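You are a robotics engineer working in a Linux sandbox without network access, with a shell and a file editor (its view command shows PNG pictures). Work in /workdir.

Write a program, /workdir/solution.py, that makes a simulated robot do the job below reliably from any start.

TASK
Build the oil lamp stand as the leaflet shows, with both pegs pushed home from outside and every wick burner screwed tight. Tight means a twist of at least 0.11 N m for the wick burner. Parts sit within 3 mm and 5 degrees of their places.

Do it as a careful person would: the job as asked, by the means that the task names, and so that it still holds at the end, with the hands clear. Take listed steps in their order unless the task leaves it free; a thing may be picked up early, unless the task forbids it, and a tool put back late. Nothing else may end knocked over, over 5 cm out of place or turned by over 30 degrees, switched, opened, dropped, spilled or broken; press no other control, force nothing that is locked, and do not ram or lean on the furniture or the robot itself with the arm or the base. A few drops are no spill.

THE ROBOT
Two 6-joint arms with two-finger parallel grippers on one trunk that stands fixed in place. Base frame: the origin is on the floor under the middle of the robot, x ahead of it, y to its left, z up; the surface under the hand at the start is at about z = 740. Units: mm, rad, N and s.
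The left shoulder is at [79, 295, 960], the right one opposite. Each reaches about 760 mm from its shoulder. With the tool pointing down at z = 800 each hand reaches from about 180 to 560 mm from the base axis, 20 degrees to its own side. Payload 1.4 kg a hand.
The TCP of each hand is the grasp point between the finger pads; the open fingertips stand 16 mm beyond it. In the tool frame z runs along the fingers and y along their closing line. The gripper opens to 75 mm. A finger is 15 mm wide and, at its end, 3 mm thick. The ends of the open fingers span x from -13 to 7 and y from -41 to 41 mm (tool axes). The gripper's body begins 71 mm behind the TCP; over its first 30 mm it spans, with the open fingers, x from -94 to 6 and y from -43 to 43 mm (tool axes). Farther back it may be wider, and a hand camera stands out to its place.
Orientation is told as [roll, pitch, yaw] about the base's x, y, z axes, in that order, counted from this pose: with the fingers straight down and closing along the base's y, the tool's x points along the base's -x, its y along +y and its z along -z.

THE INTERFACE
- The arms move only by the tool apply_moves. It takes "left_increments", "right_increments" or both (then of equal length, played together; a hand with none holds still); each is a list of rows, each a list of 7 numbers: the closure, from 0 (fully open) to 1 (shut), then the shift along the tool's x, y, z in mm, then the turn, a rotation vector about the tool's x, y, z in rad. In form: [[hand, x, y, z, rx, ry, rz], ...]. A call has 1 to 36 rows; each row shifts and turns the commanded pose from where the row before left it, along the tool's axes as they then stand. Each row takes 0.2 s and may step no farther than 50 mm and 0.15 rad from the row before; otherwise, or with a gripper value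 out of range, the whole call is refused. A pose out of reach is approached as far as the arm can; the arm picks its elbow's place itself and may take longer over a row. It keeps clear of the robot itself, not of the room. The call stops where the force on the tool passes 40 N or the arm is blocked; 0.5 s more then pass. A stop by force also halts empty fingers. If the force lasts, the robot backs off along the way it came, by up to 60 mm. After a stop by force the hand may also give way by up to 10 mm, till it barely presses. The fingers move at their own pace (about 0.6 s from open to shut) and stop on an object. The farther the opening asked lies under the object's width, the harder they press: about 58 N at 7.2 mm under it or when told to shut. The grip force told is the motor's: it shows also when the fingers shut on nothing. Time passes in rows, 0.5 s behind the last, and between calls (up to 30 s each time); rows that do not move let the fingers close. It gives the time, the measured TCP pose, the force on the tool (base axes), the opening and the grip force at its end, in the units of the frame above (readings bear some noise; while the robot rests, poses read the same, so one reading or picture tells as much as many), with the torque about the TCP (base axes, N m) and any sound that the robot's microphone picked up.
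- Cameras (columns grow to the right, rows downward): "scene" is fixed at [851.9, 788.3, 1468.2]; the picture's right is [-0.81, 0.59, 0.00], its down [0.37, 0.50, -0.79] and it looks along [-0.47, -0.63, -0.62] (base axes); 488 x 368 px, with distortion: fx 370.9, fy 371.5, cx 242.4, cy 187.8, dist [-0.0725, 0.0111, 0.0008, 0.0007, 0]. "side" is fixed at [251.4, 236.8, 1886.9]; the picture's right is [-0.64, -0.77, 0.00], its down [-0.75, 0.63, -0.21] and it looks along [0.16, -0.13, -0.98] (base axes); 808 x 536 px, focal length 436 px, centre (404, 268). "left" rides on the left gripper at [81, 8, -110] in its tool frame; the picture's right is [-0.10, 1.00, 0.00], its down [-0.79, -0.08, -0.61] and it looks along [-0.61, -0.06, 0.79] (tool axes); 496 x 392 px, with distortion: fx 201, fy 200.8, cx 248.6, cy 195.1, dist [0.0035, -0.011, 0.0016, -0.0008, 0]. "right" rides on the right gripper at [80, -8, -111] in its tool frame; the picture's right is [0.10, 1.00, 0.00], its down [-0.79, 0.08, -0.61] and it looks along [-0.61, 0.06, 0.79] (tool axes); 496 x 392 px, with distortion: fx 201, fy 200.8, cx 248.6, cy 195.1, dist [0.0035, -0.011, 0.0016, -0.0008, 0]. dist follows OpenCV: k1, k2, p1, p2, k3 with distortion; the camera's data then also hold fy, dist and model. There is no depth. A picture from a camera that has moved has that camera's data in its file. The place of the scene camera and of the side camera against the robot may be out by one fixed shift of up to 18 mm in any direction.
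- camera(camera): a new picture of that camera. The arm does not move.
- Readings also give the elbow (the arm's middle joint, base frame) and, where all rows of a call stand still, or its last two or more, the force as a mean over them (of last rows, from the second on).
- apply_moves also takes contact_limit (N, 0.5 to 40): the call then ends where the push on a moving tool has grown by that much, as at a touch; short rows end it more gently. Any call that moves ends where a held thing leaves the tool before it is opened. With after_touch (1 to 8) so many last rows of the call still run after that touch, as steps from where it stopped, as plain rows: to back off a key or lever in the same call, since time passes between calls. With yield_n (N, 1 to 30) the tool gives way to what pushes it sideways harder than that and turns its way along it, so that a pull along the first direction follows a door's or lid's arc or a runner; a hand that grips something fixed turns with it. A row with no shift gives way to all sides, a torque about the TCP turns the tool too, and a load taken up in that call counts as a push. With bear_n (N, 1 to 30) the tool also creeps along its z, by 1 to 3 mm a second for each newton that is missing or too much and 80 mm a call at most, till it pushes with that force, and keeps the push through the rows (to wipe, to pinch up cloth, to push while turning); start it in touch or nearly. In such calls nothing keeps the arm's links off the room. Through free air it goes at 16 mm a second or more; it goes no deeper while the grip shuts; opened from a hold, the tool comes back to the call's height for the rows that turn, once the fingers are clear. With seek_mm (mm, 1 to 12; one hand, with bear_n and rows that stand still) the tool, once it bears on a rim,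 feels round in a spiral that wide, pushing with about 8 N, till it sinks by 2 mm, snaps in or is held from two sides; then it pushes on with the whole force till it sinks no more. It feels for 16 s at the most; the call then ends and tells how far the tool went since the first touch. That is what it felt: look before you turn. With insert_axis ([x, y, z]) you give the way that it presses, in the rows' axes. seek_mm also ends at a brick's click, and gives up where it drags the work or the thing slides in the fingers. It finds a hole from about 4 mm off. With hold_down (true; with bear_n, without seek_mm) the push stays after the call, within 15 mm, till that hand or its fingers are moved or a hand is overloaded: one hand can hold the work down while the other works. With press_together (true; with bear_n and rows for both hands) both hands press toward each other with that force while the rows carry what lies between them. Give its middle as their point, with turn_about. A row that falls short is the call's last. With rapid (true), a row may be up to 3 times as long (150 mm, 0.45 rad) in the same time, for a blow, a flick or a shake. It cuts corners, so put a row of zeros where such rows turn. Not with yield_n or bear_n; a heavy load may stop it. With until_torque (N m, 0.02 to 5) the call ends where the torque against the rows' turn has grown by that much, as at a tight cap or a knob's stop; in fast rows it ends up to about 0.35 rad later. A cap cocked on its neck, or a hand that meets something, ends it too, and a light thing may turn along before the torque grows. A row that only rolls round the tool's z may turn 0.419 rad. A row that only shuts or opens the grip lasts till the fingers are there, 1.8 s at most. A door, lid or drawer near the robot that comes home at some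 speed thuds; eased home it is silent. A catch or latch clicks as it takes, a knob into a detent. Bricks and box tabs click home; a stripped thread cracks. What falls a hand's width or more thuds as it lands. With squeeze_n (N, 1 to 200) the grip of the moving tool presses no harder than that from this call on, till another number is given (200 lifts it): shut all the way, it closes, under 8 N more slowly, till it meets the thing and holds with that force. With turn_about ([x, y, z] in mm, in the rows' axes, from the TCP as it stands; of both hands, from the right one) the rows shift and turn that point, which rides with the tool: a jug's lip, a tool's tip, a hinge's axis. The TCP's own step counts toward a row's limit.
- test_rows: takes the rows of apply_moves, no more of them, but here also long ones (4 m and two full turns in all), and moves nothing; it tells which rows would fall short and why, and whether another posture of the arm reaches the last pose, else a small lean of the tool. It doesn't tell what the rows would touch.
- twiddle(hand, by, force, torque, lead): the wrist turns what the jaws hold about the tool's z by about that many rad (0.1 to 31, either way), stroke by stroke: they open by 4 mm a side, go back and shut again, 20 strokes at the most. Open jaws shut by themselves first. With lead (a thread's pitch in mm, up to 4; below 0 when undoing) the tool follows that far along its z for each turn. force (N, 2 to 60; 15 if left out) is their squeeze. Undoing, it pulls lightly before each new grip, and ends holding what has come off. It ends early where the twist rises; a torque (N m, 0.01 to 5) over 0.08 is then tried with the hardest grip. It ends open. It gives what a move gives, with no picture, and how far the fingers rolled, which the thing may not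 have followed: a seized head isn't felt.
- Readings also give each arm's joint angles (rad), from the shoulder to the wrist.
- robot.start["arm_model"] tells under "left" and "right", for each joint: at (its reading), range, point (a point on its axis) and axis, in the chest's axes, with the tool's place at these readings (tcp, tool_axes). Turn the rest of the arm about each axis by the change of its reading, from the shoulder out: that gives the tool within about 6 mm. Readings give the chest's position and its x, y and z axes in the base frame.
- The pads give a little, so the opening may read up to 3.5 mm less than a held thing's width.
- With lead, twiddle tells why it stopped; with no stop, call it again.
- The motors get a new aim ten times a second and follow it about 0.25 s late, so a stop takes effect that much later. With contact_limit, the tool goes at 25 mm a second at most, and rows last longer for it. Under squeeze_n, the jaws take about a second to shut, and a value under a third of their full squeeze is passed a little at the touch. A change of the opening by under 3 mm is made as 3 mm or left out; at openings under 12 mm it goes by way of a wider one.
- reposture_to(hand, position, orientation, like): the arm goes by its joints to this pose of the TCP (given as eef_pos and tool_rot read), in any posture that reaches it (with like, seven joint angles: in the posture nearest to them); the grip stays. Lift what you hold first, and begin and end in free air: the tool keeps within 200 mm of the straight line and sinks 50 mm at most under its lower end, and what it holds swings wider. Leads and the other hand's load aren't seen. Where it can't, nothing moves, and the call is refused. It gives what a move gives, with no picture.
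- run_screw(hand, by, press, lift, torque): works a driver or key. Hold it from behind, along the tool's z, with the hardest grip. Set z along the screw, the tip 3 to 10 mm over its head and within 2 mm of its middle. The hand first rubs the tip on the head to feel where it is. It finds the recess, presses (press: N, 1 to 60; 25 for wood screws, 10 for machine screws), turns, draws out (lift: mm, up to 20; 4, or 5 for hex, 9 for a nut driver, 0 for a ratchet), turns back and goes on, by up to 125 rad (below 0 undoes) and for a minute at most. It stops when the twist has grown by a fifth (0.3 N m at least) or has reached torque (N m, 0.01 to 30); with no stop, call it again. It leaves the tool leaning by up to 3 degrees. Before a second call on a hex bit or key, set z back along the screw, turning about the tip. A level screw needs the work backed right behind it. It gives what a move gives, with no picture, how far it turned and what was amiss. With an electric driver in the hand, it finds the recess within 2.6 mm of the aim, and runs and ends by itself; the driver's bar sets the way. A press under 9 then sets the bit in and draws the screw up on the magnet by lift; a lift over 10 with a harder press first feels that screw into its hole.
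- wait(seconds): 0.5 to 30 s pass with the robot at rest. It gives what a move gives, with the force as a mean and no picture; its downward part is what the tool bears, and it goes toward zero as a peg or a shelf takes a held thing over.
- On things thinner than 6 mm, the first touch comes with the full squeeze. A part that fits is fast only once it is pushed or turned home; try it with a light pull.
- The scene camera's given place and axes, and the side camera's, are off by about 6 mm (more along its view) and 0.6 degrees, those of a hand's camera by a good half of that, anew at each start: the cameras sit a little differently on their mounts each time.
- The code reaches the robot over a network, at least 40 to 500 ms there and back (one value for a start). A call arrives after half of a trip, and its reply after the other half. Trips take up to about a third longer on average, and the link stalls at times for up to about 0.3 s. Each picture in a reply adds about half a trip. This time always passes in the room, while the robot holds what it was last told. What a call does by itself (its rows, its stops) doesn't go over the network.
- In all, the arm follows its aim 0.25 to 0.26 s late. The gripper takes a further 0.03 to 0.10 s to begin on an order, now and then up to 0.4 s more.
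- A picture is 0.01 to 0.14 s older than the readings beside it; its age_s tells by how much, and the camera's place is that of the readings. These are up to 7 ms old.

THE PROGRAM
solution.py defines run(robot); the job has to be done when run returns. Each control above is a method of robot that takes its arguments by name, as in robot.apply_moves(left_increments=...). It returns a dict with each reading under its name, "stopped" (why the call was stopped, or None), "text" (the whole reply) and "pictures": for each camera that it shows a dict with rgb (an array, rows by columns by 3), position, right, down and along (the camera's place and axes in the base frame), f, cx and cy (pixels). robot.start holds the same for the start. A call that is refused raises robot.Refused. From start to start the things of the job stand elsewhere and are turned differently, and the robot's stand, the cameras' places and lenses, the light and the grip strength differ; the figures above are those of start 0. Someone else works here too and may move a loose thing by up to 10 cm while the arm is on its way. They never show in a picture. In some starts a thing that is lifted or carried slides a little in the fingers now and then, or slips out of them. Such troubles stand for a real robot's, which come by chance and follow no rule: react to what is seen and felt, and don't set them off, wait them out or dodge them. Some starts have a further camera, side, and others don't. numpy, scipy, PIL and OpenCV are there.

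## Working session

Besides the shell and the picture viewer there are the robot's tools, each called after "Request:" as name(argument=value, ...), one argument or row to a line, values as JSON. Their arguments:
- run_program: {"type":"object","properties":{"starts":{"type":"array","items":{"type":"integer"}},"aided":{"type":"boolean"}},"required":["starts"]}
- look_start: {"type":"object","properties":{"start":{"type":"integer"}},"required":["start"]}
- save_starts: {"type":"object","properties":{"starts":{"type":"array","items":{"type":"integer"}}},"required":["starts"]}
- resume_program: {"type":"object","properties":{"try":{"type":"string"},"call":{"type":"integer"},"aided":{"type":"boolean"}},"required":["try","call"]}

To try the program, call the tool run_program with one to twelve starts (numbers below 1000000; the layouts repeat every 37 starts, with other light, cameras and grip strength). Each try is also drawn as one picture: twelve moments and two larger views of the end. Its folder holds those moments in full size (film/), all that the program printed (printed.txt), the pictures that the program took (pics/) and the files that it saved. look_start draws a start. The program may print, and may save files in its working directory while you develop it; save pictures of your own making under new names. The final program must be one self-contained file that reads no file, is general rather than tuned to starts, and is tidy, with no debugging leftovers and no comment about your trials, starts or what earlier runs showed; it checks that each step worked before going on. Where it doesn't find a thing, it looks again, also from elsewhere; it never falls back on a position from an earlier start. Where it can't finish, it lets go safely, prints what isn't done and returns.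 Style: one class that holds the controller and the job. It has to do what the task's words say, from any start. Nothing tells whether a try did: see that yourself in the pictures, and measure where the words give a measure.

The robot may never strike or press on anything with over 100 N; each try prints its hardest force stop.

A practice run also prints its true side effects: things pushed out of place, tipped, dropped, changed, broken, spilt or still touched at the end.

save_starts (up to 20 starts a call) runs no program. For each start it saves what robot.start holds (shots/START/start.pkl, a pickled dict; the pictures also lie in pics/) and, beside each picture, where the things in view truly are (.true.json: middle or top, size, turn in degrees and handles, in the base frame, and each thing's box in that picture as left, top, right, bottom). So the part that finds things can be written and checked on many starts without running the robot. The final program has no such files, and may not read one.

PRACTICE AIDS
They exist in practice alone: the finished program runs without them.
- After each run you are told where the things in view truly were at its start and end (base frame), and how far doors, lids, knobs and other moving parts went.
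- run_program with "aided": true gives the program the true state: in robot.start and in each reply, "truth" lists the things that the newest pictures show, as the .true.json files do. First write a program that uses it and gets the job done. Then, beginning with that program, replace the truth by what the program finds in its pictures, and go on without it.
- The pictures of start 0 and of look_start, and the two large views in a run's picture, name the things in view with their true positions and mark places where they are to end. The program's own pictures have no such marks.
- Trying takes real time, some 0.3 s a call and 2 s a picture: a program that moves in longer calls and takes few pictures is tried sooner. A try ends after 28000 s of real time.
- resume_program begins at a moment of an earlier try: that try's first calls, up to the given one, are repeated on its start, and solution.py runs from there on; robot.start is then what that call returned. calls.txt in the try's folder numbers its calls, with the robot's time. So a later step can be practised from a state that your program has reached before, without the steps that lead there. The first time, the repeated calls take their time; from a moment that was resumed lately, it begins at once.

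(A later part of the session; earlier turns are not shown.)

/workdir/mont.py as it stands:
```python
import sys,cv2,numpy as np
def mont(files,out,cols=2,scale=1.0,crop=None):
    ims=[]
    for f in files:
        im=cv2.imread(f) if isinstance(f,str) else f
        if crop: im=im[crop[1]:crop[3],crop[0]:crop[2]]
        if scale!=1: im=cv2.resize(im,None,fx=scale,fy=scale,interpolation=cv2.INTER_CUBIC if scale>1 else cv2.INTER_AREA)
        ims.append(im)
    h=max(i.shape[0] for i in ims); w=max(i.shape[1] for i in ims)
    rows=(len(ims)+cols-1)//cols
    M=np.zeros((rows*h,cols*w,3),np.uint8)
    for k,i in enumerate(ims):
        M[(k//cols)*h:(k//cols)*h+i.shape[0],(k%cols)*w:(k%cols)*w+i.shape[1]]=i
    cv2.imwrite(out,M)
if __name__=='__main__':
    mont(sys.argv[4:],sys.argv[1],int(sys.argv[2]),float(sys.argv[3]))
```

Request:
run_program(
  starts=[0],
  aided=true,
)

```text
start 0: the program ran to its end; ended at 17 s after 22 calls; force stops 0; side effects: none; picture: runs/004_start0/film.png
truly, at the start (base frame, mm): lamp stand base middle [497.0, 5.0, 755.0], turned -89.0 degrees; lamp rail middle [395.0, 32.0, 749.0], turned -90.0 degrees; stand post middle [521.0, 284.0, 796.0], turned -147.0 degrees; locking peg middle [312.0, 83.0, 748.0], turned -91.0 degrees; stand post middle [609.0, 9.0, 796.0], turned 98.0 degrees; locking peg middle [271.0, -73.0, 748.0], turned -74.0 degrees; green oil lamp middle [704.0, 262.0, 766.0], turned 98.0 degrees; glass chimney middle [666.0, 83.0, 771.0], turned -68.0 degrees; yellow oil lamp middle [423.0, 509.0, 766.0], turned -106.0 degrees; glass chimney middle [504.0, 346.0, 771.0], turned -164.0 degrees; yellow oil lamp middle [388.0, -267.0, 766.0], turned -166.0 degrees; glass chimney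 middle [336.0, -376.0, 771.0], turned -166.0 degrees; green oil lamp middle [544.0, -462.0, 766.0], turned 144.0 degrees; glass chimney middle [762.0, -261.0, 771.0], turned 171.0 degrees; crescent finial middle [628.0, -145.0, 828.0], turned 138.0 degrees; wick burner middle [437.0, 369.0, 757.0], turned 83.0 degrees
truly, at the end (base frame, mm): lamp stand base middle [497.0, 5.0, 755.0], turned -89.0 degrees; lamp rail middle [395.0, 32.0, 749.0], turned -90.0 degrees; stand post middle [521.0, 284.0, 796.0], turned -147.0 degrees; locking peg middle [312.0, 83.0, 748.0], turned -91.0 degrees; stand post middle [609.0, 9.0, 796.0], turned 98.0 degrees; locking peg middle [271.0, -73.0, 748.0], turned -74.0 degrees; green oil lamp middle [704.0, 262.0, 766.0], turned 98.0 degrees; glass chimney middle [666.0, 83.0, 771.0], turned -68.0 degrees; yellow oil lamp middle [423.0, 509.0, 766.0], turned -106.0 degrees; glass chimney middle [504.0, 346.0, 771.0], turned -164.0 degrees; yellow oil lamp middle [388.0, -267.0, 766.0], turned -166.0 degrees; glass chimney middle [336.0, -376.0, 771.0], turned -166.0 degrees; green oil lamp middle [544.0, -462.0, 766.0], turned 144.0 degrees; glass chimney middle [762.0, -261.0, 771.0], turned 171.0 degrees; crescent finial middle [628.0, -145.0, 828.0], turned 138.0 degrees; wick burner middle [437.0, 369.0, 757.0], turned 83.0 degrees
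[44.0, 44.0, 52.0], 'yaw': -106.0, 'tilt': 0, 'foot_top_z': [740.0, 793.0]}, {'name': 'glass chimney', 'centre': [504.0, 346.0, 771.0], 'size': [38.0, 38.0, 62.0], 'yaw': -164.0, 'tilt': 0, 'foot_top_z': [740.0, 802.0]}, {'name': 'yellow oil lamp', 'centre': [388.0, -267.0, 766.0], 'size': [44.0, 44.0, 52.0], 'yaw': -166.0, 'tilt': 0, 'foot_top_z': [740.0, 793.0]}, {'name': 'glass chimney', 'centre': [336.0, -376.0, 771.0], 'size': [38.0, 38.0, 62.0], 'yaw': -166.0, 'tilt': 0, 'foot_top_z': [740.0, 802.0]}, {'name': 'green oil lamp', 'centre': [544.0, -462.0, 766.0], 'size': [44.0, 44.0, 52.0], 'yaw': 144.0, 'tilt': 0, 'foot_top_z': [740.0, 793.0]}, {'name': 'glass chimney', 'centre': [762.0, -261.0, 771.0], 'size': [38.0, 38.0, 62.0], 'yaw': 171.0, 'tilt': 0, 'foot_top_z': [740.0, 802.0]}, {'name': 'crescent finial', 'centre': [628.0, -145.0, 828.0], 'size': [44.0, 14.0, 177.0], 'yaw': 138.0, 'tilt': 0, 'foot_top_z': [740.0, 917.0]}, {'name': 'wick burner', 'centre': [437.0, 369.0, 757.0], 'size': [30.0, 30.0, 35.0], 'yaw': 83.0, 'tilt': 0, 'foot_top_z': [740.0, 775.0]}]
go left [ 480.  200. 1000.] [0. 0. 0.] -> [427.4, 207.5, 988.0] [-0.002, -0.019, 0.009] [-7.2, 1.9, -3.4] None 2.8 [] 1.06
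cam left ['left'] 0.49 None
go left [ 540.  150. 1000.] [ 0.  -0.3  0. ] -> [481.0, 159.7, 990.2] [-0.009, -0.283, -0.014] [-5.9, 2.4, -2.9] None 4.4 [] 0.87
cam left ['left'] 0.51 None
go left [640. 120. 980.] [ 0.  -0.3  0. ] -> [533.1, 143.0, 978.6] [-0.016, -0.321, -0.005] [-3.4, 1.4, -1.1] None 5.7 [] 0.69
cam left ['left'] 0.61 None
go left [640.  20. 980.] [ 0.  -0.3  0. ] -> [533.7, 136.0, 987.6] [-0.024, -0.349, -0.005] [-2.0, -0.7, 1.0] None 6.8 [] 0.57
cam left ['left'] 0.47 None
go left [450. 200. 980.] [0. 0. 0.] -> [341.7, 317.9, 968.4] [0.007, -0.003, 0.021] [2.5, 0.3, 0.5] None 9.5 [] 1.48
cam left ['left'] 0.48 None
go left [450. 190. 850.] [0. 0. 0.] -> [337.5, 310.8, 849.0] [0.002, 0.002, -0.005] [0.3, 1.1, 1.5] None 11.4 [] 1.05
cam left ['left'] 0.62 None
go left [390. 190. 820.] [0. 0. 0.] -> [276.5, 309.3, 810.4] [0.002, 0.029, -0.002] [2.6, -0.3, -0.7] None 12.9 [] 0.85
cam left ['left'] 0.51 None
go left [330.  90. 800.] [0. 0. 0.] -> [219.5, 211.3, 791.5] [-0.002, 0.011, -0.035] [2.7, -0.8, 0.4] None 14.6 [] 0.93
cam left ['left'] 0.5 None
go left [390.  90. 820.] [0. 0. 0.] -> [283.9, 205.4, 813.6] [-0.017, -0.039, 0.011] [-2.7, -0.3, 0.5] None 16.1 [] 0.81
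cam left ['left'] 0.5 None
cam scene ['scene'] 0.49 None
cam side ['side'] 0.62 None
```

```bash
cd /workdir; ls -R runs/004_start0 | head -70; cut -c1-900 runs/004_start0/printed.txt | head -70; cat runs/004_start0/calls.txt | cut -c1-300
```

```text
runs/004_start0:
calls.txt
film
film.png
pics
printed.txt
solution.py

runs/004_start0/film:
00_0s.png
01_0s.png
02_6s.png
03_6s.png
04_6s.png
05_11s.png
06_11s.png
07_16s.png
08_16s.png
09_16s.png
10_17s.png
11_17s.png

runs/004_start0/pics:
000_left.json
000_left.png
000_right.json
000_right.png
000_scene.json
000_scene.png
000_side.json
000_side.png
002_left.json
002_left.png
004_left.json
004_left.png
006_left.json
006_left.png
009_left.json
009_left.png
011_left.json
011_left.png
013_left.json
013_left.png
016_left.json
016_left.png
018_left.json
018_left.png
020_left.json
020_left.png
022_left.json
022_left.png
023_scene.json
023_scene.png
024_side.json
024_side.png
/workdir/runs/004_start0 ['.link', 'solution.py', 'printed.txt', 'pics'] 3.13.15 (main, Aug  5 2026, 12:25:43) [GCC 15.3.0] 2 ['Refused', 'start']
[{'name': 'lamp stand base', 'centre': [497.0, 5.0, 755.0], 'size': [420.0, 100.0, 30.0], 'yaw': -89.0, 'tilt': 0, 'foot_top_z': [740.0, 770.0]}, {'name': 'lamp rail', 'centre': [395.0, 32.0, 749.0], 'size': [404.0, 56.0, 18.0], 'yaw': -90.0, 'tilt': 0, 'foot_top_z': [740.0, 758.0]}, {'name': 'stand post', 'centre': [521.0, 284.0, 796.0], 'size': [24.0, 36.0, 112.0], 'yaw': -147.0, 'tilt': 0, 'foot_top_z': [740.0, 852.0]}, {'name': 'locking peg', 'centre': [312.0, 83.0, 748.0], 'size': [16.0, 16.0, 52.0], 'yaw': -91.0, 'tilt': 90, 'foot_top_z': [740.0, 756.0]}, {'name': 'stand post', 'centre': [609.0, 9.0, 796.0], 'size': [24.0, 36.0, 112.0], 'yaw': 98.0, 'tilt': 0, 'foot_top_z': [740.0, 852.0]}, {'name': 'locking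 peg', 'centre': [271.0, -73.0, 748.0], 'size': [16.0, 16.0, 52.0], 'yaw': -74.0, 'tilt': 90, 'foot_top_z': [740.0, 756.0]}, {'name': 'green oil lamp', 'centre': [704.0, 262.0, 
go left [330. 226. 963.] [0. 0. 0.] -> [324.2, 226.9, 963.0] [0.003, 0.004, -0.003] [-4.2, 0.3, -1.1] None 0.8 [] 0.56
clock: 0.8
left_eef_pos: [324.2, 226.9, 963.0]
left_tool_rot: [0.003, 0.004, -0.003]
left_force: [-4.2, 0.3, -1.1]
left_ft_torque: [0.06, 0.04, -0.04]
left_finger_gap: 75.0
left_finger_force: 0.1
left_joint angles: [0.234, 0.176, 0.0, 1.702, 1.269, 1.573, 0.232]
left_elbow: [124.1, 285.1, 1219.9]
right_eef_pos: [277.1, -434.6, 988.2]
right_tool_rot: [-0.002, 0.021, -0.01]
right_force: [-0.7, 1.6, -0.6]
right_ft_torque: [0.0, 0.01, 0.02]
right_finger_gap: 75.0
right_finger_force: 0.0
right_joint angles: [-0.471, 0.099, 0.0, 1.693, 1.367, 1.583, -0.461]
right_elbow: [100.8, -321.0, 1223.2]
left joints allow a turn about the tool's z of: [2.443, -1.92]
chest position: [0.1, -0.1, 960.0]
chest axes: [[1.0, 0.0, 0.0], [0.0, 1.0, 0.0], [0.0, 0.0, 1.0]]
dict_keys(['stopped', 'text', 'clock', 'left_eef_pos', 'left_tool_rot', 'left_force', 'left_ft_torque', 'left_finger_gap', 'left_finger_force', 'left_joint angles', 'left_elbow', 'right_eef_pos', 'right_tool_rot', 'right_force', 'right_ft_torque', 'right_finger_gap', 'right_finger_force', 'right_joint angles', 'right_elbow', "left joints allow a turn about the tool's z of", 'chest position', 'chest axes', 'truth', 'pictures'])
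cam left ['left'] 0.5 None
taken
dict_keys(['stopped', 'text', 'taken', 'truth', 'pictures'])
[{'name': 'lamp stand base', 'centre': [497.0, 5.0, 755.0], 'size': [420.0, 100.0, 30.0], 'yaw': -89.0, 'tilt': 0, 'foot_top_z': [740.0, 770.0]}, {'name': 'lamp rail', 'centre': [395.0, 32.0, 749.0], 'size': [404.0, 56.0, 18.0], 'yaw': -90.0, 'tilt': 0, 'foot_top_z': [740.0, 758.0]}, {'name': 'stand post', 'centre': [521.0, 284.0, 796.0], 'size': [24.0, 36.0, 112.0], 'yaw': -147.0, 'tilt': 0, 'foot_top_z': [740.0, 852.0]}, {'name': 'locking peg', 'centre': [312.0, 83.0, 748.0], 'size': [16.0, 16.0, 52.0], 'yaw': -91.0, 'tilt': 90, 'foot_top_z': [740.0, 756.0]}, {'name': 'stand post', 'centre': [609.0, 9.0, 796.0], 'size': [24.0, 36.0, 112.0], 'yaw': 98.0, 'tilt': 0, 'foot_top_z': [740.0, 852.0]}, {'name': 'locking peg', 'centre': [271.0, -73.0, 748.0], 'size': [16.0, 16.0, 52.0], 'yaw': -74.0, 'tilt': 90, 'foot_top_z': [740.0, 756.0]}, {'name': 'green oil lamp', 'centre': [704.0, 262.0, 
go left [ 480.  200. 1000.] [0. 0. 0.] -> [427.4, 207.5, 988.0] [-0.002, -0.019, 0.009] [-7.2, 1.9, -3.4] None 2.8 [] 1.06
cam left ['left'] 0.49 None
go left [ 540.  150. 1000.] [ 0.  -0.3  0. ] -> [481.0, 159.7, 990.2] [-0.009, -0.283, -0.014] [-5.9, 2.4, -2.9] None 4.4 [] 0.87
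cam left ['left'] 0.51 None
go left [640. 120. 980.] [ 0.  -0.3  0. ] -> [533.1, 143.0, 978.6] [-0.016, -0.321, -0.005] [-3.4, 1.4, -1.1] None 5.7 [] 0.69
cam left ['left'] 0.61 None
go left [640.  20. 980.] [ 0.  -0.3  0. ] -> [533.7, 136.0, 987.6] [-0.024, -0.349, -0.005] [-2.0, -0.7, 1.0] None 6.8 [] 0.57
cam left ['left'] 0.47 None
go left [450. 200. 980.] [0. 0. 0.] -> [341.7, 317.9, 968.4] [0.007, -0.003, 0.021] [2.5, 0.3, 0.5] None 9.5 [] 1.48
cam left ['left'] 0.48 None
go left [450. 190. 850.] [0. 0. 0.] -> [337.5, 310.8, 849.0] [0.002, 0.002, -0.005] [0.3, 1.1, 1.5] None 11.4 [] 1.05
cam left ['left'] 0.62 None
go left [390. 190. 820.] [0. 0. 0.] -> [276.5, 309.3, 810.4] [0.002, 0.029, -0.002] [2.6, -0.3, -0.7] None 12.9 [] 0.85
cam left ['left'] 0.51 None
go left [330.  90. 800.] [0. 0. 0.] -> [219.5, 211.3, 791.5] [-0.002, 0.011, -0.035] [2.7, -0.8, 0.4] None 14.6 [] 0.93
cam left ['left'] 0.5 None
go left [390.  90. 820.] [0. 0. 0.] -> [283.9, 205.4, 813.6] [-0.017, -0.039, 0.011] [-2.7, -0.3, 0.5] None 16.1 [] 0.81
cam left ['left'] 0.5 None
cam scene ['scene'] 0.49 None
cam side ['side'] 0.62 None
1 0.8 s apply_moves
2 1.0 s camera
3 2.8 s apply_moves
4 2.9 s camera
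5 4.4 s apply_moves
6 4.5 s camera
7 5.7 s apply_moves
8 5.8 s camera
9 6.8 s apply_moves
10 6.9 s camera
11 9.5 s apply_moves
12 9.6 s camera
13 11.4 s apply_moves
14 11.5 s camera
15 12.9 s apply_moves
16 13.0 s camera
17 14.6 s apply_moves
18 14.7 s camera
19 16.1 s apply_moves
20 16.2 s camera
21 16.5 s camera
22 16.7 s camera
```

```bash
cd /workdir; cat > kin0.py <<'E'
import pickle,numpy as np
from scipy.spatial.transform import Rotation as Rot
np.set_printoptions(precision=3,suppress=True,linewidth=150)
for s in (0,7,22):
  d=pickle.load(open(f'shots/{s}/start.pkl','rb'))
  for h in('left','right'):
    m=d['arm_model'][h]
    at=np.array(m['at']);P=np.array(m['point']);A=np.array(m['axis']);tcp=np.array(m['tcp']);T=np.array(m['tool_axes']).T
    q=np.array([0,0,0,np.pi/2,np.pi/2,np.pi/2,0])
    P=P.copy();A=A.copy()
    for j in range(7):
        if j==2: continue
        R=Rot.from_rotvec(A[j]*(q[j]-at[j])).as_matrix()
        for k in range(j+1,7): P[k]=P[j]+R@(P[k]-P[j]);A[k]=R@A[k]
        tcp=P[j]+R@(tcp-P[j]);T=R@T
    print(s,h);print(np.c_[P,A]);print(tcp);print(T.T)
E
python3 kin0.py | head -50; python3 -c "
from mont import *
mont(['runs/004_start0/pics/%03d_left.png'%i for i in (6,9,16,18,20,22)],'v/a.png',3,1.3)
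"
```

```text
0 left
[[ 60.    300.    -40.9     0.      0.     -1.   ]
 [ 79.961 299.997   0.      0.      1.      0.   ]
 [ 79.961 299.997   0.      0.      0.      0.   ]
 [ 80.05  299.999 264.019   0.      1.      0.   ]
 [325.055 299.923 324.023   0.      1.      0.   ]
 [364.548 299.946 249.981   1.     -0.     -0.   ]
 [325.035 300.028 214.722   0.      0.      1.   ]]
[280.968 299.968  83.673]
[[-1. -0.  0.]
 [-0.  1. -0.]
 [-0. -0. -1.]]
0 right
[[  60.    -300.     -40.9      0.       0.       1.   ]
 [  79.946 -299.948    0.      -0.       1.       0.   ]
 [  79.946 -299.948    0.       0.       0.       0.   ]
 [  79.983 -299.987  264.      -0.       1.       0.   ]
 [ 325.034 -299.992  323.96    -0.       1.       0.   ]
 [ 364.478 -299.991  250.037   -1.       0.       0.   ]
 [ 325.019 -300.014  214.741   -0.       0.      -1.   ]]
[ 281.007 -300.009   83.707]
[[-1.  0.  0.]
 [-0.  1. -0.]
 [-0.  0. -1.]]
7 left
[[ 60.    300.    -40.9     0.      0.     -1.   ]
 [ 79.99  299.984   0.      0.      1.      0.   ]
 [ 79.99  299.984   0.      0.      0.      0.   ]
 [ 79.974 299.969 264.007   0.      1.     -0.   ]
 [325.026 300.01  323.959   0.      1.     -0.   ]
 [364.532 300.019 249.956   1.     -0.     -0.   ]
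 [324.988 300.002 214.649   0.      0.      1.   ]]
[281.005 300.061  83.657]
[[-1. -0. -0.]
 [ 0.  1. -0.]
 [-0. -0. -1.]]
7 right
[[  60.    -300.     -40.9      0.       0.       1.   ]
 [  79.949 -299.964    0.       0.       1.       0.   ]
 [  79.949 -299.964    0.       0.       0.       0.   ]
 [  80.034 -300.006  264.051    0.       1.      -0.   ]
 [ 324.99  -299.949  324.021    0.       1.      -0.   ]
 [ 364.517 -299.996  250.023   -1.       0.       0.   ]
 [ 324.976 -300.008  214.717   -0.      -0.      -1.   ]]
[ 280.965 -300.026   83.677]
[[-1.  0.  0.]
 [ 0.  1.  0.]
 [-0. -0. -1.]]
22 left
[[ 60.    300.    -40.9     0.      0.     -1.   ]
```

View /workdir/v/a.png

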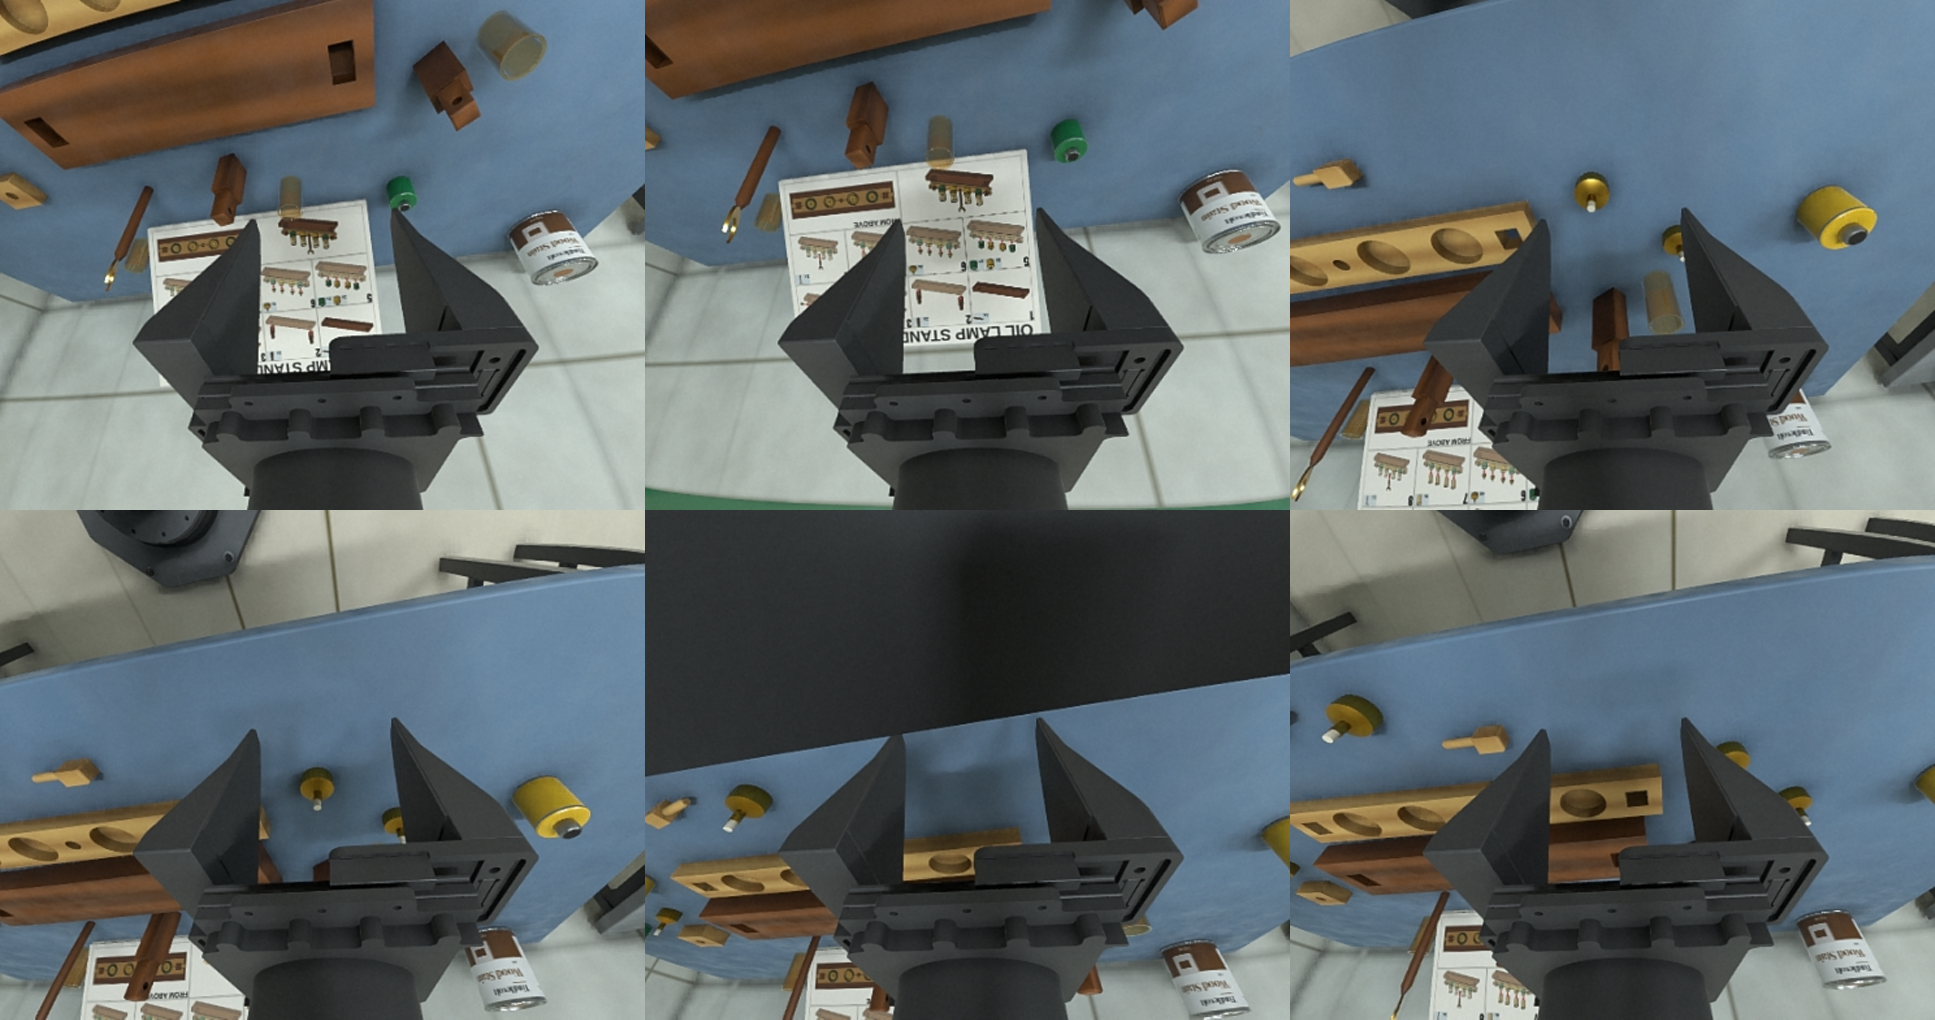

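```bash
cd /workdir; mkdir -p dev; cat > dev/kin.py <<'E'
import numpy as np
from scipy.spatial.transform import Rotation as Rot
R0=np.diag([-1.,1.,-1.])
def rot(rpy): return Rot.from_euler('xyz',rpy).as_matrix()@R0
def rpy(R): return Rot.from_matrix(R@R0).as_euler('xyz')
def expm(v): return Rot.from_rotvec(v).as_matrix()
def logm(R): return Rot.from_matrix(R).as_rotvec()
SG={'left':1.,'right':-1.}
QH=np.array([0,0,np.pi/2,np.pi/2,np.pi/2,0])
LO=np.array([-2.583,-1.536,.035,-1.536,.035,-2.059]);HI=np.array([3.019,2.059,3.054,1.536,3.107,2.059])
def q6(q7): return np.delete(np.array(q7,float),2)
def fk(h,q,full=False):
    s=SG[h]
    P=np.array([[60,300*s,919],[80,300*s,960],[80,300*s,1224],[325,300*s,1284],[325,300*s,1210],[325,300*s,1174.7]],float)
    A=np.array([[0,0,-s],[0,1,0],[0,1,0],[0,1,0],[s,0,0],[0,0,s]],float)
    R=np.eye(3);t=np.zeros(3);ps=[];ax=[]
    for j in range(6):
        ps.append(R@P[j]+t);ax.append(R@A[j])
        Rj=expm(A[j]*(q[j]-QH[j])); t=t+R@(P[j]-Rj@P[j]); R=R@Rj
    p=R@np.array([281,300*s,1043.7])+t
    if full: return p,R@R0,np.array(ps),np.array(ax)
    return p,R@R0
def jac(h,q):
    p,R,ps,ax=fk(h,q,True)
    return np.r_[np.cross(ax,p-ps).T,ax.T]
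def ik(h,p,R):
    s=SG[h]
    W=p+R@np.array([-44,0,-166.3])
    d=W-np.array([60,300*s,960]); a=np.arctan2(d[1],d[0])
    M=expm([0,0,-a])@R@R0   # = Ry(phi) Rx(s*(q6-pi/2)) Rz(s*q7)
    phi,b,c=Rot.from_matrix(M).as_euler('YXZ')
    r=np.hypot(d[0],d[1])-20+74*np.sin(phi); z=d[2]+74*np.cos(phi)
    L1=264;L2=np.hypot(245,60);D=np.hypot(r,z)
    ce=(D*D-L1*L1-L2*L2)/(2*L1*L2)
    if abs(ce)>1: return None
    e=np.arccos(ce)
    q2=np.arctan2(r,z)-np.arctan2(L2*np.sin(e),L1+L2*ce)
    q4=e-np.arctan2(245,60)+np.pi/2
    q5=phi-q2-q4+np.pi
    return np.array([-s*a,q2,q4,q5,s*b+np.pi/2,s*c])
def ok(q,m=0): return q is not None and (q>LO+m).all() and (q<HI-m).all()
if __name__=='__main__':
    import pickle
    np.set_printoptions(precision=4,suppress=True)
    d=pickle.load(open('shots/0/start.pkl','rb'))
    for h in SG:
        q=q6(d['arm_model'][h]['at']);p,R=fk(h,q);print(p,rpy(R),d[h+'_eef_pos'],d[h+'_tool_rot'],q,ik(h,p,R))
    for th in (0,15,30,45,55,65):
        for z in (760,800,850,900,950,1000):
            rs=[r for r in range(0,800,5) if ok(ik('left',np.array([60.+r,300,z]),rot([0,-np.radians(th),0])),.03)]
            print((th,z,rs[0],rs[-1]) if rs else None,end=' ')
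        print()
E
python3 dev/kin.py
cat > dev/x.py <<'E'
import numpy as np, os, time, pickle, sys
from kin import *
class X:
    def __init__(s,r):
        s.r=r; s.last=r.start; s.log=[]
        s.cmd={h:(np.array(r.start[h+'_eef_pos']),rot(r.start[h+'_tool_rot'])) for h in('left','right')}
        s.g={'left':0,'right':0}
    def meas(s,h): return np.array(s.last[h+'_eef_pos']),rot(s.last[h+'_tool_rot'])
    def go(s,h,p,R,g=None,step=25,hold=0,tag='',**kw):
        if g is not None: s.g[h]=g
        g=s.g[h]
        p0,Ra=s.cmd[h]; p=np.array(p,float)
        rv=logm(Ra.T@R)
        n=int(max(1,np.ceil(np.linalg.norm(p-p0)/step),np.ceil(np.linalg.norm(rv)/.12)))
        rows=[];Rc=Ra
        for i in range(n):
            rows.append([g]+list(Rc.T@((p-p0)/n))+list(rv/n)); Rc=Rc@expm(rv/n)
        rows+=[[g,0,0,0,0,0,0]]*hold
        o=s.r.apply_moves(**{h+'_increments':rows},**kw)
        s.cmd[h]=(p,R); s.last=o
        s.log.append(dict(h=h,p=p,R=R,tag=tag,o={k:v for k,v in o.items() if k not in('pictures','truth')}))
        return o
    def cam(s,c,tag=''):
        o=s.r.camera(camera=c); s.log.append(dict(cam=c,tag=tag,pic=o['pictures'][c],truth=o.get('truth'),o={k:v for k,v in s.last.items() if k not in('pictures','truth')})); return o
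    def save(s): pickle.dump(s.log,open('log.pkl','wb'))
E
cat > solution.py <<'E'
import sys; sys.path.insert(0,'/workdir/dev')
from x import *
def run(robot):
    x=X(robot); h='left'
    p=np.array([430,200,900.]);R=rot([0,-.3,0])
    x.go(h,p,R,tag='go')
    for i in range(3): x.go(h,p,R,tag='hold')
    for ax in range(3):
        for sg,n in((1,8),(-1,12),(1,4)):
            for i in range(n):
                p=p+sg*2*np.eye(3)[ax]; x.go(h,p,R,tag='%d%+d'%(ax,sg))
    for ax in range(3):
        for sg,n in((1,4),(-1,8),(1,4)):
            for i in range(n):
                R=expm(sg*.015*np.eye(3)[ax])@R; x.go(h,p,R,tag='r%d%+d'%(ax,sg))
    rng=np.random.default_rng(0)
    for i in range(24):
        x.go(h,p+rng.uniform(-40,40,3),expm(rng.uniform(-.1,.1,3))@R,step=(25,5)[i%2],tag='rnd',hold=2*(i%4>1))
    x.save()
E
cat > dev/show.py <<'E'
import sys,pickle;sys.path.insert(0,'/workdir/dev')
from kin import *
np.set_printoptions(precision=1,suppress=True,linewidth=200)
for e in pickle.load(open(sys.argv[1]+'/log.pkl','rb')):
    if 'cam' in e: continue
    h=e['h'];o=e['o'];p=np.array(o[h+'_eef_pos']);R=rot(o[h+'_tool_rot'])
    qc=ik(h,e['p'],e['R']);q=ik(h,p,R)
    print(e['tag'],p,'e',p-e['p'],'dq',np.round((q-qc)*1000).astype(int),'F',np.array(o[h+'_force']),o['stopped'] or '')
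E
```

```text
[323.7283 226.2427 963.0429] [ 0.0035  0.0033 -0.0068] [323.7, 226.1, 962.9] [0.003, 0.004, -0.007] [0.2375 0.1744 1.7033 1.268  1.5734 0.2307] [0.2375 0.1744 1.7033 1.268  1.5734 0.2307]
[ 277.3088 -434.5939  988.2041] [-0.0023  0.0206 -0.0104] [277.2, -434.6, 988.2] [-0.002, 0.021, -0.01] [-0.4707  0.0991  1.6926  1.3673  1.582  -0.4602] [-0.4707  0.0991  1.6926  1.3673  1.582  -0.4602]
(0, 760, 60, 490) (0, 800, 25, 485) (0, 850, 0, 470) (0, 900, 0, 450) (0, 950, 40, 410) (0, 1000, 110, 340) 
(15, 760, 125, 550) (15, 800, 80, 545) (15, 850, 10, 535) (15, 900, 20, 520) (15, 950, 40, 495) (15, 1000, 75, 460) 
(30, 760, 190, 615) (30, 800, 165, 610) (30, 850, 70, 600) (30, 900, 50, 585) (30, 950, 50, 565) (30, 1000, 55, 540) 
(45, 760, 255, 675) (45, 800, 245, 670) (45, 850, 140, 665) (45, 900, 120, 655) (45, 950, 90, 635) (45, 1000, 90, 615) 
(55, 760, 285, 705) (55, 800, 285, 705) (55, 850, 260, 700) (55, 900, 165, 695) (55, 950, 135, 680) (55, 1000, 115, 660) 
(65, 760, 370, 730) (65, 800, 315, 735) (65, 850, 310, 730) (65, 900, 265, 725) (65, 950, 185, 715) (65, 1000, 150, 700) 
```

Request:
run_program(
  starts=[0,37,1],
)

```text
start 0: the program ran to its end; ended at 168 s after 148 calls; force stops 0; side effects: none; picture: runs/005_start0/film.png
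truly, at the start (base frame, mm): lamp stand base middle [497.0, 5.0, 755.0], turned -89.0 degrees; lamp rail middle [395.0, 32.0, 749.0], turned -90.0 degrees; stand post middle [521.0, 284.0, 796.0], turned -147.0 degrees; locking peg middle [312.0, 83.0, 748.0], turned -91.0 degrees; stand post middle [609.0, 9.0, 796.0], turned 98.0 degrees; locking peg middle [271.0, -73.0, 748.0], turned -74.0 degrees; green oil lamp middle [704.0, 262.0, 766.0], turned 98.0 degrees; glass chimney middle [666.0, 83.0, 771.0], turned -68.0 degrees; yellow oil lamp middle [423.0, 509.0, 766.0], turned -106.0 degrees; glass chimney middle [504.0, 346.0, 771.0], turned -164.0 degrees; yellow oil lamp middle [388.0, -267.0, 766.0], turned -166.0 degrees; glass chimney middle [336.0, -376.0, 771.0], turned -166.0 degrees; green oil lamp middle [544.0, -462.0, 766.0], turned 144.0 degrees; glass chimney middle [762.0, -261.0, 771.0], turned 171.0 degrees; crescent finial middle [628.0, -145.0, 828.0], turned 138.0 degrees; wick burner middle [437.0, 369.0, 757.0], turned 83.0 degrees
truly, at the end (base frame, mm): lamp stand base middle [497.0, 5.0, 755.0], turned -89.0 degrees; lamp rail middle [395.0, 32.0, 749.0], turned -90.0 degrees; stand post middle [521.0, 284.0, 796.0], turned -147.0 degrees; locking peg middle [312.0, 83.0, 748.0], turned -91.0 degrees; stand post middle [609.0, 9.0, 796.0], turned 98.0 degrees; locking peg middle [271.0, -73.0, 748.0], turned -74.0 degrees; green oil lamp middle [704.0, 262.0, 766.0], turned 98.0 degrees; glass chimney middle [666.0, 83.0, 771.0], turned -68.0 degrees; yellow oil lamp middle [423.0, 509.0, 766.0], turned -106.0 degrees; glass chimney middle [504.0, 346.0, 771.0], turned -164.0 degrees; yellow oil lamp middle [388.0, -267.0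, 766.0], turned -166.0 degrees; glass chimney middle [336.0, -376.0, 771.0], turned -166.0 degrees; green oil lamp middle [544.0, -462.0, 766.0], turned 144.0 degrees; glass chimney middle [762.0, -261.0, 771.0], turned 171.0 degrees; crescent finial middle [628.0, -145.0, 828.0], turned 138.0 degrees; wick burner middle [437.0, 369.0, 757.0], turned 83.0 degrees

start 37: the program ran to its end; ended at 176 s after 148 calls; force stops 0; side effects: none; picture: runs/005_start37/film.png
truly, at the start (base frame, mm): lamp stand base middle [497.0, 5.0, 755.0], turned -89.0 degrees; lamp rail middle [395.0, 32.0, 749.0], turned -90.0 degrees; stand post middle [521.0, 284.0, 796.0], turned -147.0 degrees; locking peg middle [312.0, 83.0, 748.0], turned -91.0 degrees; stand post middle [609.0, 9.0, 796.0], turned 98.0 degrees; locking peg middle [271.0, -73.0, 748.0], turned -74.0 degrees; green oil lamp middle [704.0, 262.0, 766.0], turned 98.0 degrees; glass chimney middle [666.0, 83.0, 771.0], turned -68.0 degrees; yellow oil lamp middle [423.0, 509.0, 766.0], turned -106.0 degrees; glass chimney middle [504.0, 346.0, 771.0], turned -164.0 degrees; yellow oil lamp middle [388.0, -267.0, 766.0], turned -166.0 degrees; glass chimney middle [336.0, -376.0, 771.0], turned -166.0 degrees; green oil lamp middle [544.0, -462.0, 766.0], turned 144.0 degrees; glass chimney middle [762.0, -261.0, 771.0], turned 171.0 degrees; crescent finial middle [628.0, -145.0, 828.0], turned 138.0 degrees; wick burner middle [437.0, 369.0, 757.0], turned 83.0 degrees
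truly, at the end (base frame, mm): lamp stand base middle [497.0, 5.0, 755.0], turned -89.0 degrees; lamp rail middle [395.0, 32.0, 749.0], turned -90.0 degrees; stand post middle [521.0, 284.0, 796.0], turned -147.0 degrees; locking peg middle [312.0, 83.0, 748.0], turned -91.0 degrees; stand post middle [609.0, 9.0, 796.0], turned 98.0 degrees; locking peg middle [271.0, -73.0, 748.0], turned -74.0 degrees; green oil lamp middle [704.0, 262.0, 766.0], turned 98.0 degrees; glass chimney middle [666.0, 83.0, 771.0], turned -68.0 degrees; yellow oil lamp middle [423.0, 509.0, 766.0], turned -106.0 degrees; glass chimney middle [504.0, 346.0, 771.0], turned -164.0 degrees; yellow oil lamp middle [388.0, -267.0, 766.0], turned -166.0 degrees; glass chimney middle [336.0, -376.0, 771.0], turned -166.0 degrees; green oil lamp middle [544.0, -462.0, 766.0], turned 144.0 degrees; glass chimney middle [762.0, -261.0, 771.0], turned 171.0 degrees; crescent finial middle [628.0, -145.0, 828.0], turned 138.0 degrees; wick burner middle [437.0, 369.0, 757.0], turned 83.0 degrees

start 1: the program ran to its end; ended at 201 s after 148 calls; force stops 0; side effects: none; picture: runs/005_start1/film.png
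truly, at the start (base frame, mm): lamp stand base middle [402.0, 47.0, 755.0], turned -91.0 degrees; lamp rail middle [301.0, 81.0, 749.0], turned -91.0 degrees; stand post middle [530.0, 377.0, 796.0], turned -95.0 degrees; locking peg middle [178.0, 159.0, 748.0], turned -90.0 degrees; stand post middle [507.0, -19.0, 796.0], turned -48.0 degrees; locking peg middle [221.0, -138.0, 748.0], turned -88.0 degrees; green oil lamp middle [306.0, 364.0, 766.0], turned -100.0 degrees; glass chimney middle [220.0, 336.0, 771.0], turned -129.0 degrees; yellow oil lamp middle [536.0, 93.0, 766.0], turned 92.0 degrees; glass chimney middle [196.0, 408.0, 771.0], turned -116.0 degrees; yellow oil lamp middle [272.0, -271.0, 766.0], turned 60.0 degrees; glass chimney middle [208.0, 0.0, 771.0], turned 132.0 degrees; green oil lamp middle [498.0, -204.0, 766.0], turned 96.0 degrees; glass chimney middle [370.0, -316.0, 771.0], turned 46.0 degrees; crescent finial middle [269.0, -188.0, 828.0], turned 116.0 degrees; wick burner middle [543.0, 229.0, 757.0], turned -23.0 degrees
truly, at the end (base frame, mm): lamp stand base middle [402.0, 47.0, 755.0], turned -91.0 degrees; lamp rail middle [301.0, 81.0, 749.0], turned -91.0 degrees; stand post middle [530.0, 377.0, 796.0], turned -95.0 degrees; locking peg middle [178.0, 159.0, 748.0], turned -90.0 degrees; stand post middle [507.0, -19.0, 796.0], turned -48.0 degrees; locking peg middle [221.0, -138.0, 748.0], turned -88.0 degrees; green oil lamp middle [306.0, 364.0, 766.0], turned -100.0 degrees; glass chimney middle [220.0, 336.0, 771.0], turned -129.0 degrees; yellow oil lamp middle [536.0, 93.0, 766.0], turned 92.0 degrees; glass chimney middle [196.0, 408.0, 771.0], turned -116.0 degrees; yellow oil lamp middle [272.0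, -271.0, 766.0], turned 60.0 degrees; glass chimney middle [208.0, 0.0, 771.0], turned 132.0 degrees; green oil lamp middle [498.0, -204.0, 766.0], turned 96.0 degrees; glass chimney middle [370.0, -316.0, 771.0], turned 46.0 degrees; crescent finial middle [269.0, -188.0, 828.0], turned 116.0 degrees; wick burner middle [543.0, 229.0, 757.0], turned -23.0 degrees
```

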